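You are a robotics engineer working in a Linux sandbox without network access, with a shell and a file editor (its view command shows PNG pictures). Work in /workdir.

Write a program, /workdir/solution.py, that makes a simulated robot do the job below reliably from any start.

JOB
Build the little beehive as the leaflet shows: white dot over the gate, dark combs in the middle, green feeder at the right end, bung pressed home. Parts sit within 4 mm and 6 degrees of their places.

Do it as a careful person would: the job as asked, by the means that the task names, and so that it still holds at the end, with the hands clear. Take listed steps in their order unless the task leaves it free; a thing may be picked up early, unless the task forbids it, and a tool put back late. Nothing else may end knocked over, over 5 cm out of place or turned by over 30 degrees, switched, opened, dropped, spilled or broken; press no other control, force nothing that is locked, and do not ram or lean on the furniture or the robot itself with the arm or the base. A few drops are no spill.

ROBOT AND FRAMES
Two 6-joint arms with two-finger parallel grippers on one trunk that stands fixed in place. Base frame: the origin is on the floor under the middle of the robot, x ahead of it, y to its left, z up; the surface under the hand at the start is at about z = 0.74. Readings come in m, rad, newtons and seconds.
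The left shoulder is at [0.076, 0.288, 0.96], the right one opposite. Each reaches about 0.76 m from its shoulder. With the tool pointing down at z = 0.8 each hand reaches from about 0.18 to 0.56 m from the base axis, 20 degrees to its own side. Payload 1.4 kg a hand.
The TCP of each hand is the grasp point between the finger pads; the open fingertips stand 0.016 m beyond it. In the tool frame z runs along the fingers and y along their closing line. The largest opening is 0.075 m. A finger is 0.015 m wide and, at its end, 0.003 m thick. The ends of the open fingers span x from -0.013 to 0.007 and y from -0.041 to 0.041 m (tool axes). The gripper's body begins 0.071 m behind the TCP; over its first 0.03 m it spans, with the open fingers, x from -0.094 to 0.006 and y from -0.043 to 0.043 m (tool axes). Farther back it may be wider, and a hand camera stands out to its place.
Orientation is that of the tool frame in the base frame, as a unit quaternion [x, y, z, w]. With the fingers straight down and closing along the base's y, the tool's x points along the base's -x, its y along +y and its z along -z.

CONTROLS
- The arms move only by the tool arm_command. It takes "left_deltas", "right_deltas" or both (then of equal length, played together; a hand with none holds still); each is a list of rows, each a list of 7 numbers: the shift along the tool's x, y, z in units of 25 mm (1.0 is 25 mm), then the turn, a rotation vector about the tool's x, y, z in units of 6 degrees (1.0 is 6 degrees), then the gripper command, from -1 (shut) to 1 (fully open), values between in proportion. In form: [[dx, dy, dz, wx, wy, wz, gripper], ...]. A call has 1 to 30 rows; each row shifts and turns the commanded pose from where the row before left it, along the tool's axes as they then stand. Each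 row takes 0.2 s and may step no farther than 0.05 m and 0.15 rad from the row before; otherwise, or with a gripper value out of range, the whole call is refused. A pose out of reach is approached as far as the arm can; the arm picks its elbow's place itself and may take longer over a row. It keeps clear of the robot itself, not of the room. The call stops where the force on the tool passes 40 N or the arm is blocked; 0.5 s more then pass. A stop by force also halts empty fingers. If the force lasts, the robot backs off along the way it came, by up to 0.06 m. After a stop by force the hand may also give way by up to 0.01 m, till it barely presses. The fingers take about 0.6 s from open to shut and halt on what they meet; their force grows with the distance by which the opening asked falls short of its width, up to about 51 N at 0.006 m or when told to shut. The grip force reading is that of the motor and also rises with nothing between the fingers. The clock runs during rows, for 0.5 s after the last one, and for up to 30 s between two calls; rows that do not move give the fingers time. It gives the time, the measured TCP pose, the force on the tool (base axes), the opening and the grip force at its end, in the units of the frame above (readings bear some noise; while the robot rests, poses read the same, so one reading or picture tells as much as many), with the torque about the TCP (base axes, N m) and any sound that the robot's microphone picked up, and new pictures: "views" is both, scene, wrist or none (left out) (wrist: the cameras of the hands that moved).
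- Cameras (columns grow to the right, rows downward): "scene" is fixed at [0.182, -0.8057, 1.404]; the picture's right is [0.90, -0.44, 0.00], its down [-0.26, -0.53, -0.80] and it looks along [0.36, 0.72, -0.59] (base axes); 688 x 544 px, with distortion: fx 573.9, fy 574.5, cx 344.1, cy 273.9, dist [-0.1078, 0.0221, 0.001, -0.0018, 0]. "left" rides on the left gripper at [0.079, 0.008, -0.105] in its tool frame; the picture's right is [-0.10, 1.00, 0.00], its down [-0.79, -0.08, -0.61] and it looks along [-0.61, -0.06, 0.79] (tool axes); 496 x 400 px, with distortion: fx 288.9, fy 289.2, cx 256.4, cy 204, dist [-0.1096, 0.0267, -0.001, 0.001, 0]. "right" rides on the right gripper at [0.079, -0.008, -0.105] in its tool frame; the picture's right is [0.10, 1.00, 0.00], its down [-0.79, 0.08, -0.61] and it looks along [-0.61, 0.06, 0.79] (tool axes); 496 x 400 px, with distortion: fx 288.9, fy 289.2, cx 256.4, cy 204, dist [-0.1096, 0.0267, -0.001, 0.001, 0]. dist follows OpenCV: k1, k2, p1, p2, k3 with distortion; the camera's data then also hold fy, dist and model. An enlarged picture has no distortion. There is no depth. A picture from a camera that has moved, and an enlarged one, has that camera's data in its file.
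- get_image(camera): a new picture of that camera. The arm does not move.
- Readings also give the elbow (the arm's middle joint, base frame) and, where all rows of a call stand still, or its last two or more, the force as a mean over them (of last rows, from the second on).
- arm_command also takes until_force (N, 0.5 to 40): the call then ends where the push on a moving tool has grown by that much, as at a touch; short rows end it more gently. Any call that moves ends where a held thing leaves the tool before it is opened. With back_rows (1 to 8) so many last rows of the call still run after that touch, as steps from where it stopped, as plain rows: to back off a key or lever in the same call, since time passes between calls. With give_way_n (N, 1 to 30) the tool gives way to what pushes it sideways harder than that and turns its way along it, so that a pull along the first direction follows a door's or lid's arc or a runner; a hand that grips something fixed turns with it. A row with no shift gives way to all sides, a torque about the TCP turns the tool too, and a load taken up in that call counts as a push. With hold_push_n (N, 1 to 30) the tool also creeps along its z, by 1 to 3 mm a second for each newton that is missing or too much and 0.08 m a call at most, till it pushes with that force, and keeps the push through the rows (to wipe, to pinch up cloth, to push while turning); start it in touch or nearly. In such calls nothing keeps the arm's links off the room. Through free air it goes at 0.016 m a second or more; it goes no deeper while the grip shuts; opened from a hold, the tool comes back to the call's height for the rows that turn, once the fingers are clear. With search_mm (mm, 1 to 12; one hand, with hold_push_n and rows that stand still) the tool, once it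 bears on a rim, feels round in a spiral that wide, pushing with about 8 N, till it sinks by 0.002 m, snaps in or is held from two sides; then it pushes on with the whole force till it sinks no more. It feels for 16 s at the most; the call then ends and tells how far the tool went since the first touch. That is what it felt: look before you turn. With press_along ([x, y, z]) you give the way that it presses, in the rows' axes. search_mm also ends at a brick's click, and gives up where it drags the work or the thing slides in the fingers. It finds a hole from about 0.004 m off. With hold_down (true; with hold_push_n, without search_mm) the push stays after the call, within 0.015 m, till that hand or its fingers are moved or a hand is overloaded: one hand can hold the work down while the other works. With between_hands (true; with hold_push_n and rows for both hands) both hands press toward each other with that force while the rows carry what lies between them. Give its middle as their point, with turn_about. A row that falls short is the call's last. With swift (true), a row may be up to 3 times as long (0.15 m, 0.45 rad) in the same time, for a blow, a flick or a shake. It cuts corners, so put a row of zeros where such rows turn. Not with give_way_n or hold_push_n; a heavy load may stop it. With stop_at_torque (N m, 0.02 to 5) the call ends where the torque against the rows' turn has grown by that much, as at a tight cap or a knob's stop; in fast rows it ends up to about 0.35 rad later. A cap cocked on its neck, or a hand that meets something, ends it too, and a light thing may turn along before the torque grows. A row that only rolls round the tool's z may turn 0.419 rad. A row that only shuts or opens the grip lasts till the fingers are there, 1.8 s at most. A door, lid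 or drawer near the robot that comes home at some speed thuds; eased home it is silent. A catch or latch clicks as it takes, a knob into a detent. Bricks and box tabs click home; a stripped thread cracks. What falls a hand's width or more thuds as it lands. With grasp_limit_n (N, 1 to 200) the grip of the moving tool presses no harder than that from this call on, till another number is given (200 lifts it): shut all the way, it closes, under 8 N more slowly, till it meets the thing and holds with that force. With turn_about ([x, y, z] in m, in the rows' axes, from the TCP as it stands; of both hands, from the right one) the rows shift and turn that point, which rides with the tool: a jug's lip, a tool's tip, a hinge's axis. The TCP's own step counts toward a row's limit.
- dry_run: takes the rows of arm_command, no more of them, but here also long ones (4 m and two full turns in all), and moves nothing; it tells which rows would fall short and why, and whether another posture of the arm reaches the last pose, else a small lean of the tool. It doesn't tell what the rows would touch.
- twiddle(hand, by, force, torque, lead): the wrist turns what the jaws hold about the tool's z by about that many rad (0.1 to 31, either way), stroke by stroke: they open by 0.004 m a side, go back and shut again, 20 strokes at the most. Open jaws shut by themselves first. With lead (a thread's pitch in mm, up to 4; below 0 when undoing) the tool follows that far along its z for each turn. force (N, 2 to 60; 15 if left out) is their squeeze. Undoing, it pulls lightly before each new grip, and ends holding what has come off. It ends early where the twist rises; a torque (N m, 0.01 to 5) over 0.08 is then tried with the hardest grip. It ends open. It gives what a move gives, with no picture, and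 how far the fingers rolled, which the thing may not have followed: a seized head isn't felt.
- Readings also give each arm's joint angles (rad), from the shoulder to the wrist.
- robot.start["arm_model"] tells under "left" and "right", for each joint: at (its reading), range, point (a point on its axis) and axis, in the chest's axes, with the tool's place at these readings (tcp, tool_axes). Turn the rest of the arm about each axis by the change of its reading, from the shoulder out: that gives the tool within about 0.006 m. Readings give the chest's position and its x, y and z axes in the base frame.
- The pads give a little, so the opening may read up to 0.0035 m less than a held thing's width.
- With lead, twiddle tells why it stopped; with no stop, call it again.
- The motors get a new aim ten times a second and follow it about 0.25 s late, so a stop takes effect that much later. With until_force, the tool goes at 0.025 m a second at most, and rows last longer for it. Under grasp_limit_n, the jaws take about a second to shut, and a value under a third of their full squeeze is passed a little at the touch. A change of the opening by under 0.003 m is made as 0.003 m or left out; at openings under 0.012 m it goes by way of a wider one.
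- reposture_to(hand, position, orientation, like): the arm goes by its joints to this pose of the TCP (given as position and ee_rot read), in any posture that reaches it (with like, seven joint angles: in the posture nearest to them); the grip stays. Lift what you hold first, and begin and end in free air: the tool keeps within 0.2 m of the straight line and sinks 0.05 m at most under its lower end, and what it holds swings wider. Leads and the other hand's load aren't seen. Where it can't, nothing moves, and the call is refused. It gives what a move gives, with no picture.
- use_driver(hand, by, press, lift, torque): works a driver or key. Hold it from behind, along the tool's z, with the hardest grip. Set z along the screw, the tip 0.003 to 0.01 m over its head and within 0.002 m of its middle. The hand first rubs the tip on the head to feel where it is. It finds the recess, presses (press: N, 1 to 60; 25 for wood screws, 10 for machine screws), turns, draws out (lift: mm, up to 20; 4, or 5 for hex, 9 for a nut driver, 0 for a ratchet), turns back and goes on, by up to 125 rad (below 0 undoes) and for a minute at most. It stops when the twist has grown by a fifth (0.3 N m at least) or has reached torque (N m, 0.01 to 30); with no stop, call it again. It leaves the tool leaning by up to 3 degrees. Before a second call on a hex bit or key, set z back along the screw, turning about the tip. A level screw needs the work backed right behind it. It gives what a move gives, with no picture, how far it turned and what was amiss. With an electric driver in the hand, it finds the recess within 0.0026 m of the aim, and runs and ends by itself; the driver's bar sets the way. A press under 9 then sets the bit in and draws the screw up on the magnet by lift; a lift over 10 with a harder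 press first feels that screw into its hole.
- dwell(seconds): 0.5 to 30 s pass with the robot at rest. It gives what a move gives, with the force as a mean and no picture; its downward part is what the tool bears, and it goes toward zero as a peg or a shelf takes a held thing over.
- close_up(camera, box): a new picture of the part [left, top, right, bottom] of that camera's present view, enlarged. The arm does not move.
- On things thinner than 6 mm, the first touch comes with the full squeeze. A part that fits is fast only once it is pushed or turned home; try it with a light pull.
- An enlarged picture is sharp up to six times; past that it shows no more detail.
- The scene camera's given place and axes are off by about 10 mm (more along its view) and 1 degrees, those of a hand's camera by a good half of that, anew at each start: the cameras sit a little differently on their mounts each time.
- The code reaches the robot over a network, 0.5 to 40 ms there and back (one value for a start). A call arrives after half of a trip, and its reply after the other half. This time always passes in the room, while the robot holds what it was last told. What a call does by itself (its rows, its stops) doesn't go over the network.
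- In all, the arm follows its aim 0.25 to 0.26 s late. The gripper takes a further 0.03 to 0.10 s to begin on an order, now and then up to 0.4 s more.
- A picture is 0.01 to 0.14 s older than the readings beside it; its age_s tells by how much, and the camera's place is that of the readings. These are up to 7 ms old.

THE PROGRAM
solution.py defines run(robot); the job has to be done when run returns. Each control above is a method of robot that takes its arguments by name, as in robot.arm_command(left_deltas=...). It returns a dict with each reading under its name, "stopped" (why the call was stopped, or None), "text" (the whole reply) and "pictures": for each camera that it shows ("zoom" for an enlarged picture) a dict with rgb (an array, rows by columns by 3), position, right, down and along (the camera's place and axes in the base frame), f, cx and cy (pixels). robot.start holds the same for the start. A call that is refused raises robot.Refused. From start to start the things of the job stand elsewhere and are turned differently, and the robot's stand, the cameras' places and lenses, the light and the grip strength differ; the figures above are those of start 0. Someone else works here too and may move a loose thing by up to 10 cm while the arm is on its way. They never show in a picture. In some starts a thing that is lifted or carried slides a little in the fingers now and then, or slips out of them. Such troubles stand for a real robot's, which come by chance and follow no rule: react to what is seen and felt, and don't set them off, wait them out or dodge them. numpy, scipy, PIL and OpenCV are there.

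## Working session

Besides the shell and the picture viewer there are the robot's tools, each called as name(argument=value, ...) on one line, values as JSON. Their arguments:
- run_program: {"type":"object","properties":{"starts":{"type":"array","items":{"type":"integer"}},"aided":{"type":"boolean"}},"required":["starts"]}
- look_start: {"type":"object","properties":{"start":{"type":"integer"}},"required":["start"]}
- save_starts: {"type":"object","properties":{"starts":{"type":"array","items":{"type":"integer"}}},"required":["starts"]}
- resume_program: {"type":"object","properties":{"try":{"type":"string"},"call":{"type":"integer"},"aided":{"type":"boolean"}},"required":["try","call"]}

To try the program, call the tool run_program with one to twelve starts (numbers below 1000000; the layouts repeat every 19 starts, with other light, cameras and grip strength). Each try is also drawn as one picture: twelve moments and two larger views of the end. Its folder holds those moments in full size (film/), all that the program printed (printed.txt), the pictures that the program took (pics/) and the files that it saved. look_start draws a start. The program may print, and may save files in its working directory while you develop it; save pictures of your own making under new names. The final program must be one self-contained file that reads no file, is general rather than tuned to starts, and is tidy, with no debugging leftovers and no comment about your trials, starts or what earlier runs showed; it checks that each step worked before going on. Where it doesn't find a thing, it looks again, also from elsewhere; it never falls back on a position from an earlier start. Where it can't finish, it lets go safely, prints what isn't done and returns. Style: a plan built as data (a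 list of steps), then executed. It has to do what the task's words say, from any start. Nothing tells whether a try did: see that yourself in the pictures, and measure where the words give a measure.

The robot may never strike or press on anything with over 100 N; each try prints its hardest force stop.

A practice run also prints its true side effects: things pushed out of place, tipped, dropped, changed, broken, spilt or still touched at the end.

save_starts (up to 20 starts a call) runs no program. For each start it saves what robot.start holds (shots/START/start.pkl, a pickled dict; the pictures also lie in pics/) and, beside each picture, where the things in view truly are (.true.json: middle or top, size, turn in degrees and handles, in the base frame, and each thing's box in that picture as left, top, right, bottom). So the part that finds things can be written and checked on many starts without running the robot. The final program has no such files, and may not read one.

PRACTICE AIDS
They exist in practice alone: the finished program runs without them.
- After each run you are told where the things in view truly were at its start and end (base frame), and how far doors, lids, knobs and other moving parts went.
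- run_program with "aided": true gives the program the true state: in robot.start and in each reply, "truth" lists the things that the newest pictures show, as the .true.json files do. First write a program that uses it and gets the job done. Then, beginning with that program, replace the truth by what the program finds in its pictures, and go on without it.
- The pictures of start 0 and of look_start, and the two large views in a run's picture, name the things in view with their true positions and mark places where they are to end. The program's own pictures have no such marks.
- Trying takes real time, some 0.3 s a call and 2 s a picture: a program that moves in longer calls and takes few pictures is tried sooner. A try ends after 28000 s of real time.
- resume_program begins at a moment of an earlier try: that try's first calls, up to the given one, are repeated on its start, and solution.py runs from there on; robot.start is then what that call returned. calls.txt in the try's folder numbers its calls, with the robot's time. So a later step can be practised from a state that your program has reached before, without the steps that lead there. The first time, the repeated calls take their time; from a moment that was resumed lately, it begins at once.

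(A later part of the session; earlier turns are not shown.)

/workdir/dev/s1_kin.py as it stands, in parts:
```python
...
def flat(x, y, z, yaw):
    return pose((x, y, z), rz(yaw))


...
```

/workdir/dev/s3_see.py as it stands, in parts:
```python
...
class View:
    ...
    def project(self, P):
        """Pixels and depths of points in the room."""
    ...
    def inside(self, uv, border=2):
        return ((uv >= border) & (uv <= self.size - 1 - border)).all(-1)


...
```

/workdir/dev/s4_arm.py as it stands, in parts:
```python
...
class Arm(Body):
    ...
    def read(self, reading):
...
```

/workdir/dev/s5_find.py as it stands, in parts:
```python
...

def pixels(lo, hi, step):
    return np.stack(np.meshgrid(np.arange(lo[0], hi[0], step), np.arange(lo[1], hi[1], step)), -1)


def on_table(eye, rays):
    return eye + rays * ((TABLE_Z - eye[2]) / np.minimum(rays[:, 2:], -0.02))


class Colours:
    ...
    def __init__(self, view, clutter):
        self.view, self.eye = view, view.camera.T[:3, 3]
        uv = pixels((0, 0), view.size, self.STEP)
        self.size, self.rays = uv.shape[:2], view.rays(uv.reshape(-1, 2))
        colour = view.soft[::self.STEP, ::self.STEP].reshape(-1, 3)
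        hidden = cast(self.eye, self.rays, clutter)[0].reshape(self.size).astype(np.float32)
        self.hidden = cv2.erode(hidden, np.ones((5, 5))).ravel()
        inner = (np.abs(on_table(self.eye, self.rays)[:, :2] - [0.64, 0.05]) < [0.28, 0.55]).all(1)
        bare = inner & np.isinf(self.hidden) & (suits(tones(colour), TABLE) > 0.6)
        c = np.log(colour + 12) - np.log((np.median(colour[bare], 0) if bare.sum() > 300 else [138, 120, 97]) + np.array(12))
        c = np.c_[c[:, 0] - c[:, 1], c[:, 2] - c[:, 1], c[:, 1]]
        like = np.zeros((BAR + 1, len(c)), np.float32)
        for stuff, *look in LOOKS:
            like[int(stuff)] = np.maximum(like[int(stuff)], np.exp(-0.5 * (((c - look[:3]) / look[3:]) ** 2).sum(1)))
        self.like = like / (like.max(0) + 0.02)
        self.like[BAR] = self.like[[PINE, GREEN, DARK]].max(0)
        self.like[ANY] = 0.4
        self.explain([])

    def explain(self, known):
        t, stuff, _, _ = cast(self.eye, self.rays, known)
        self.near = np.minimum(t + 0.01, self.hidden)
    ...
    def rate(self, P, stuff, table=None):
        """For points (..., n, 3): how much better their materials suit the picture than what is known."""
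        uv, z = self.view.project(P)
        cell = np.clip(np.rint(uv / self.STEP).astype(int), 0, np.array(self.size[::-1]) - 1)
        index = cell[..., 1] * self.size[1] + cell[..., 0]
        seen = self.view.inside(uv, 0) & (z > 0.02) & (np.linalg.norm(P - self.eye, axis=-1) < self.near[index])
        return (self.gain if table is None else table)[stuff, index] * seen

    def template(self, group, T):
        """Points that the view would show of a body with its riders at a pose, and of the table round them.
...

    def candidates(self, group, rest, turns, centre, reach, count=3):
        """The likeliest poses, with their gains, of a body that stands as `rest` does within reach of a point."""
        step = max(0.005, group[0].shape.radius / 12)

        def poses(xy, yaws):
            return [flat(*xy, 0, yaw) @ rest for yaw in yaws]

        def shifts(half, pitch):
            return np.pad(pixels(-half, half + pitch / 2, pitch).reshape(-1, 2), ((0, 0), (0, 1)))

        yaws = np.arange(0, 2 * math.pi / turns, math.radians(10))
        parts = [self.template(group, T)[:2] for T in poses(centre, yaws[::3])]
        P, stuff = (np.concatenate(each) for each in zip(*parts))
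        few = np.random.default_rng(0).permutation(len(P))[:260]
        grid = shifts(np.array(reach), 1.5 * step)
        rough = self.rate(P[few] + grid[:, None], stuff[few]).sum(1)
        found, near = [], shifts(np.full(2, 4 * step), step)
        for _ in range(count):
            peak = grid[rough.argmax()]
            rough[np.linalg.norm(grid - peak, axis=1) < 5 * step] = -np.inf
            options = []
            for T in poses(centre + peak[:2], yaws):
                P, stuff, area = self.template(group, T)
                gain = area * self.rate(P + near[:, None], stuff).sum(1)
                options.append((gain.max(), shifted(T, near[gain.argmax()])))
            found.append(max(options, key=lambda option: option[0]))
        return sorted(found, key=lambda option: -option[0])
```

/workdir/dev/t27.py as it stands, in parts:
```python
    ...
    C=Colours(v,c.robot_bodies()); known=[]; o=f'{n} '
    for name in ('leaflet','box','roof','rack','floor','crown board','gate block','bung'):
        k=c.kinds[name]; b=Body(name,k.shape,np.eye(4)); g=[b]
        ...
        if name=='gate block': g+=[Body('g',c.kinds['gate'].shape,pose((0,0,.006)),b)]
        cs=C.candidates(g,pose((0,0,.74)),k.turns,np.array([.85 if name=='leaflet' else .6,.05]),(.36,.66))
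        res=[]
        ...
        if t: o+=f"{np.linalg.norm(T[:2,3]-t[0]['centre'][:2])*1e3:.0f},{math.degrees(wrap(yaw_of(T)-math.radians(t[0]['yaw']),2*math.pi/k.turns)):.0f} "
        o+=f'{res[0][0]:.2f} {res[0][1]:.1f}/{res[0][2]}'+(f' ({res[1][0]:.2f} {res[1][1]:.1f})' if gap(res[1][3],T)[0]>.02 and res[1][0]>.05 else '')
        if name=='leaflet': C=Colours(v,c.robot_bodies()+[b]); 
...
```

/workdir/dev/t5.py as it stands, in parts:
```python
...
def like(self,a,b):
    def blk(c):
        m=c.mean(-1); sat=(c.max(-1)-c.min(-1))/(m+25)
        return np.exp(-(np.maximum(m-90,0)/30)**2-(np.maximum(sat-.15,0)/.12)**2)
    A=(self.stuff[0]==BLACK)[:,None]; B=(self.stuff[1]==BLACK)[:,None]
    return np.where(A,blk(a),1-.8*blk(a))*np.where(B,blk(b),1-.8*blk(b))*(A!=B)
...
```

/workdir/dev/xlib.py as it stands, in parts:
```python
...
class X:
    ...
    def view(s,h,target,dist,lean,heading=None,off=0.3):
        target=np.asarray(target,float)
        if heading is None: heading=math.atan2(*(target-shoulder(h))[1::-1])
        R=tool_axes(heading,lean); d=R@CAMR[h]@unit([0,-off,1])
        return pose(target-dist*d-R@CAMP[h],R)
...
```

View /tmp/s.png

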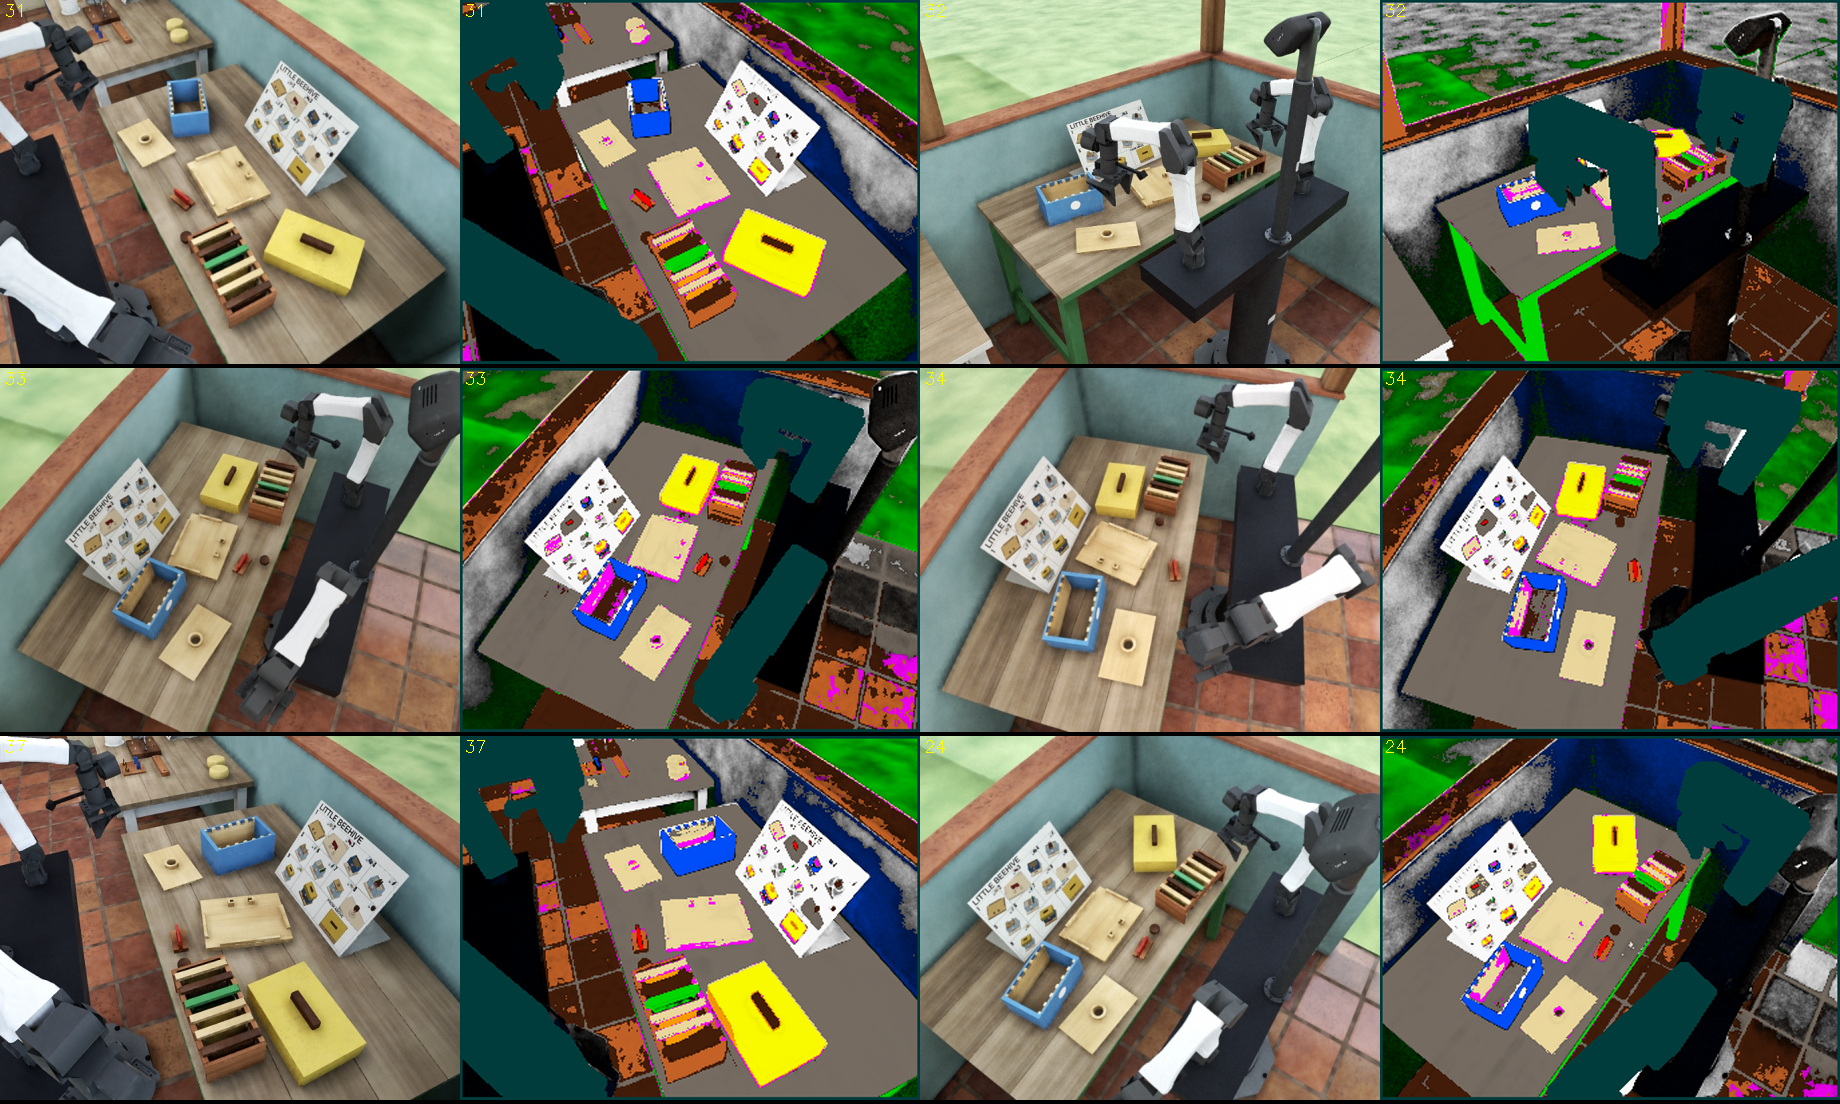

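```bash
cd /workdir/dev; python3 - <<'EOF'
s=open('s5_find.py').read()
i=s.index('    def candidates(self')
s=s[:i]+'''    def candidates(self, group, rest, turns, centre, reach, count=3):
        """The likeliest poses, with their gains, of a body that stands as `rest` does within reach of a point."""
        step = max(0.008, group[0].shape.radius / 9)
        grid = np.pad(pixels(centre - reach, centre + reach, step).reshape(-1, 2), ((0, 0), (0, 1)))
        uv, z = self.view.project(grid + TABLE_Z * UP)
        grid = grid[self.view.inside(uv, 0) & (z > 0.05) & ((grid[:, :2] @ self.rim[:, :2].T + self.rim[:, 2]).max(1) < 0.04)]
        if not len(grid):
            return []

        def gains(at, yaw, shifts, most):
            P, stuff, area = self.template(group, flat(*at, yaw) @ rest)
            few = np.random.default_rng(0).permutation(len(P))[:most]
            return area * len(P) * self.rate(P[few] + shifts[:, None], stuff[few]).mean(1)

        yaws, middle = np.arange(0, 2 * math.pi / turns - 0.01, math.radians(20)), grid.mean(0)
        rough = np.array([gains(middle, yaw, grid - middle, 170) for yaw in yaws])
        found, near = [], np.pad(pixels((-2, -2), (2.1, 2.1), 0.5).reshape(-1, 2), ((0, 0), (0, 1))) * step
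        for _ in range(count):
            k, peak = np.unravel_index(rough.argmax(), rough.shape)
            if rough[k, peak] <= 0:
                break
            rough[:, np.linalg.norm(grid - grid[peak], axis=1) < 4 * step] = 0
            turned = yaws[k] + np.add.outer(np.radians([-16, -8, 0, 8, 16]), [0, math.pi][:3 - min(turns, 2)]).ravel()
            fine = np.array([gains(grid[peak], yaw, near, 600) for yaw in turned])
            k, best = np.unravel_index(fine.argmax(), fine.shape)
            found.append((fine.max(), flat(*(grid[peak] + near[best]), turned[k]) @ rest))
        return sorted(found, key=lambda option: -option[0])
'''
s=s.replace('''        self.like[ANY] = 0.4
''','''        self.like[ANY] = 0.4
        top = cv2.erode((self.like[TABLE] > 0.8).reshape(self.size).astype(np.uint8), np.ones((4, 4))).ravel() > 0
        xy = np.r_[floor_plan[top & (np.abs(floor_plan - MIDDLE) < REACH + 0.08).all(1)], MIDDLE + 0.05 * np.eye(3, 2)]
        self.rim = ConvexHull(xy).equations
''').replace('''        inner = (np.abs(on_table(self.eye, self.rays)[:, :2] - [0.64, 0.05]) < [0.28, 0.55]).all(1)
''','''        floor_plan = on_table(self.eye, self.rays)[:, :2]
        inner = (np.abs(floor_plan - MIDDLE) < REACH - 0.1).all(1)
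''').replace('''def pixels(lo''','''MIDDLE, REACH = np.array([0.64, 0.05]), np.array([0.4, 0.66])  # the area in which things may stand


def pixels(lo''').replace("0.55)])\n\n\nMIDDLE","0.55)])\nMIDDLE")
open('s5_find.py','w').write(s)
s=open('t27.py').read()
s=s.replace("np.array([.85 if name=='leaflet' else .6,.05]),(.36,.66))","MIDDLE,REACH)").replace("'rack','floor','crown board'","'floor','crown board','rack'").replace("        res=[]\n","        res=[]\n        if not cs: continue\n").replace("if gap(res[1][3],T)[0]>.02","if len(res)>1 and gap(res[1][3],T)[0]>.02")
open('t27.py','w').write(s)
EOF
export OMP_NUM_THREADS=1 OPENBLAS_NUM_THREADS=1; python3 t27.py "range(19,29)" > /tmp/a.txt 2>&1 & python3 t27.py "range(29,38)" > /tmp/b.txt 2>&1; wait; cat /tmp/a.txt /tmp/b.txt
```

```text
19 |le 0.17 0.2/103 (0.19 0.1)|bo 25,0 0.55 0.8/64|ro 14,0 0.64 0.9/86|fl 19,-1 0.71 0.8/52|cr 30,0 0.79 0.9/34|ra 15,0 0.63 0.7/229|ga 22,-0 0.47 0.9/19|bu 21,2 0.53 0.0/0 (0.34 0.0) 17s
20 |le 0.39 0.8/102 (0.19 0.2)|bo 17,-1 0.67 0.8/77|ro 8,-0 0.60 0.7/81 (0.27 0.1)|fl 12,0 0.66 0.9/55|cr 18,0 0.74 0.9/40|ra 9,-0 0.66 0.6/231 (0.34 0.4)|ga 15,1 0.50 0.8/20|bu 15,2 0.68 0.0/0 (0.34 0.0) 16s
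21 |le 0.39 0.9/79 (0.23 0.2)|bo 19,-0 0.72 0.9/92|ro 14,-0 0.62 1.0/60|fl 15,-1 0.71 1.0/62 (0.51 0.2)|cr 19,-0 0.82 1.0/38|ra 15,-0 0.60 0.6/237 (0.22 0.2)|ga 17,-1 0.55 0.9/24|bu 16,-2 0.70 0.0/0 (0.53 0.0) 17s
22 |le 0.40 0.9/111 (0.26 0.1)|bo 3,-0 0.62 0.8/82|ro 5,-0 0.70 1.0/81|fl 1,-0 0.75 0.9/61|cr 4,-1 0.79 0.9/38|ra 2,-1 0.66 0.6/262 (0.36 0.1)|ga 1,-1 0.57 1.0/24|bu 2,2 0.68 0.0/0 (0.33 0.0) 15s
23 |le 0.37 0.8/116|bo 11,-180 0.76 0.9/70 (0.19 0.3)|ro 10,0 0.67 1.0/72 (0.42 0.5)|fl 11,-0 0.73 0.8/64|cr 14,-0 0.79 1.0/43|ra 12,0 0.71 0.6/284 (0.17 0.1)|ga 12,-0 0.50 1.0/20 (0.22 0.4)|bu 13,-2 0.70 0.0/0 (0.36 0.0) 16s
24 |le 0.40 0.6/106 (0.22 0.2)|bo 26,-0 0.68 0.8/123 (0.33 0.4)|ro 36,0 0.63 0.9/51 (0.50 0.6)|fl 28,-0 0.70 0.6/55 (0.46 0.3)|cr 25,0 0.71 1.0/56|ra 30,0 0.68 0.5/161 (0.34 0.3)|ga 28,0 0.57 0.9/25|bu 31,7 0.71 0.0/0 (0.49 0.0) 17s
25 |le 0.31 0.9/104 (0.14 0.2)|bo 13,-0 0.68 0.8/128|ro 2,-0 0.55 0.8/46|fl 6,-1 0.61 0.8/49 (0.40 0.4)|cr 10,-0 0.78 1.0/63|ra 2,-1 0.49 0.6/144 (0.24 0.3)|ga 5,-1 0.61 0.9/22|bu 2,3 0.70 0.0/0 (0.48 0.0) 17s
26 |le 0.39 0.7/104 (0.21 0.1)|bo 26,-1 0.67 0.7/78|ro 13,-0 0.60 1.0/62|fl 20,-1 0.72 0.7/56|cr 27,-0 0.51 0.8/31|ra 13,-0 0.62 0.6/245 (0.18 0.1)|ga 20,-0 0.55 0.9/23|bu 16,-2 0.58 0.0/0 (0.46 0.0) 16s
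27 |le 0.13 0.2/102 (0.21 0.2)|bo 11,1 0.62 0.8/130 (0.27 0.1)|ro 7,1 0.65 1.0/52 (0.30 0.4)|fl 7,1 0.72 0.8/55 (0.51 0.5)|cr 8,1 0.78 1.0/60|ra 4,1 0.58 0.5/143 (0.38 0.3)|ga 3,0 0.60 0.9/16|bu 2,-9 0.72 0.0/0 (0.46 0.0) 16s
28 |le 0.27 0.6/102 (0.18 0.1)|bo 62,-0 0.57 0.6/59|ro 41,0 0.58 0.7/88|fl 46,-0 0.45 0.4/57 (0.44 0.5)|cr 49,0 0.74 0.7/37|ra 34,1 0.59 0.6/283 (0.33 0.2)|ga 42,-1 0.42 0.9/21|bu 434,-2 0.33 0.4/5 (0.29 0.0) 17s
29 |le 0.34 0.5/124 (0.24 0.1)|bo 42,-2 0.62 0.6/99 (0.26 0.2)|ro 27,-1 0.66 0.8/97 (0.42 0.5)|fl 39,-2 0.69 0.7/70|cr 38,-1 0.54 0.8/42|ra 23,-1 0.64 0.6/304 (0.42 0.5)|ga 31,-1 0.58 0.9/26|bu 27,-3 0.53 0.0/0 (0.41 0.0) 16s
30 |le 0.33 0.8/126 (0.20 0.2)|bo 35,-0 0.56 0.7/81|ro 16,-2 0.65 0.9/95 (0.47 0.5)|fl 25,-1 0.67 0.9/65 (0.47 0.6)|cr 33,-1 0.79 0.9/43|ra 16,-1 0.70 0.6/288|ga 23,-1 0.54 0.9/27 (0.17 0.2)|bu 24,-1 0.68 0.0/0 (0.35 0.0) 18s
31 |le 0.38 0.8/104 (0.23 0.2)|bo 30,2 0.59 0.7/67 (0.30 0.3)|ro 14,1 0.69 1.0/83|fl 20,2 0.74 0.8/56|cr 26,1 0.76 0.8/38|ra 13,1 0.71 0.5/244 (0.34 0.1)|ga 21,1 0.47 0.8/21|bu 783,7 0.35 0.0/0 (0.35 0.0) 16s
32 |le 0.17 0.1/68 (0.15 0.1)|bo 54,0 0.43 0.7/58|ro 48,1 0.22 0.7/32 (0.18 0.6)|fl 399,111 0.36 0.5/50 (0.35 0.3)|cr 362,-63 0.17 0.4/15 (0.18 0.5)|ra 46,0 0.45 0.5/112|ga 597,2 0.06 0.0/0|bu 47,6 0.69 0.0/0 (0.32 0.0) 16s
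33 |le 0.33 0.6/100 (0.27 0.3)|bo 8,-1 0.56 0.8/110 (0.20 0.1)|ro 11,0 0.64 1.0/50|fl 8,-0 0.72 0.9/47 (0.57 0.6)|cr 9,-0 0.71 1.0/52|ra 12,-0 0.60 0.4/140 (0.21 0.1)|ga 11,-0 0.51 0.9/21|bu 11,-8 0.68 0.0/0 (0.50 0.0) 16s
34 |le 0.34 0.7/100 (0.29 0.4)|bo 35,-179 0.66 0.8/117 (0.18 0.1)|ro 44,1 0.64 0.9/47|fl 40,1 0.69 0.8/51|cr 32,1 0.76 1.0/38|ra 42,1 0.54 0.4/130 (0.28 0.3)|ga 37,0 0.59 1.0/17|bu 39,-7 0.67 0.0/0 (0.53 0.0) 16s
35 |le 0.37 0.6/89 (0.20 0.1)|bo 38,1 0.54 0.7/50|ro 9,0 0.69 0.6/99|fl 20,-0 0.74 0.6/51 (0.49 0.4)|cr 31,0 0.81 0.9/35|ra 6,1 0.68 0.5/228 (0.17 0.1)|ga 19,0 0.57 0.9/20|bu 13,6 0.71 0.0/0 (0.24 0.0) 14s
36 |le 0.39 0.8/96 (0.21 0.4)|bo 1,-0 0.68 0.7/138|ro 16,0 0.62 0.8/51|fl 7,-1 0.73 0.7/54|cr 9,-1 0.77 0.9/63|ra 25,-0 0.58 0.4/153 (0.38 0.4)|ga 0.57 1.0/24 (0.11 0.2)|bu 16,-6 0.72 0.0/0 (0.45 0.0) 15s
37 |le 0.41 0.9/119 (0.24 0.2)|bo 19,0 0.64 0.9/66|ro 12,0 0.65 1.0/100 (0.45 0.5)|fl 14,1 0.80 1.0/51|cr 15,1 0.80 0.8/38|ra 10,1 0.67 0.7/269 (0.32 0.1)|ga 10,2 0.53 1.0/19|bu 805,0 0.32 0.0/0 (0.32 0.0) 16s
```

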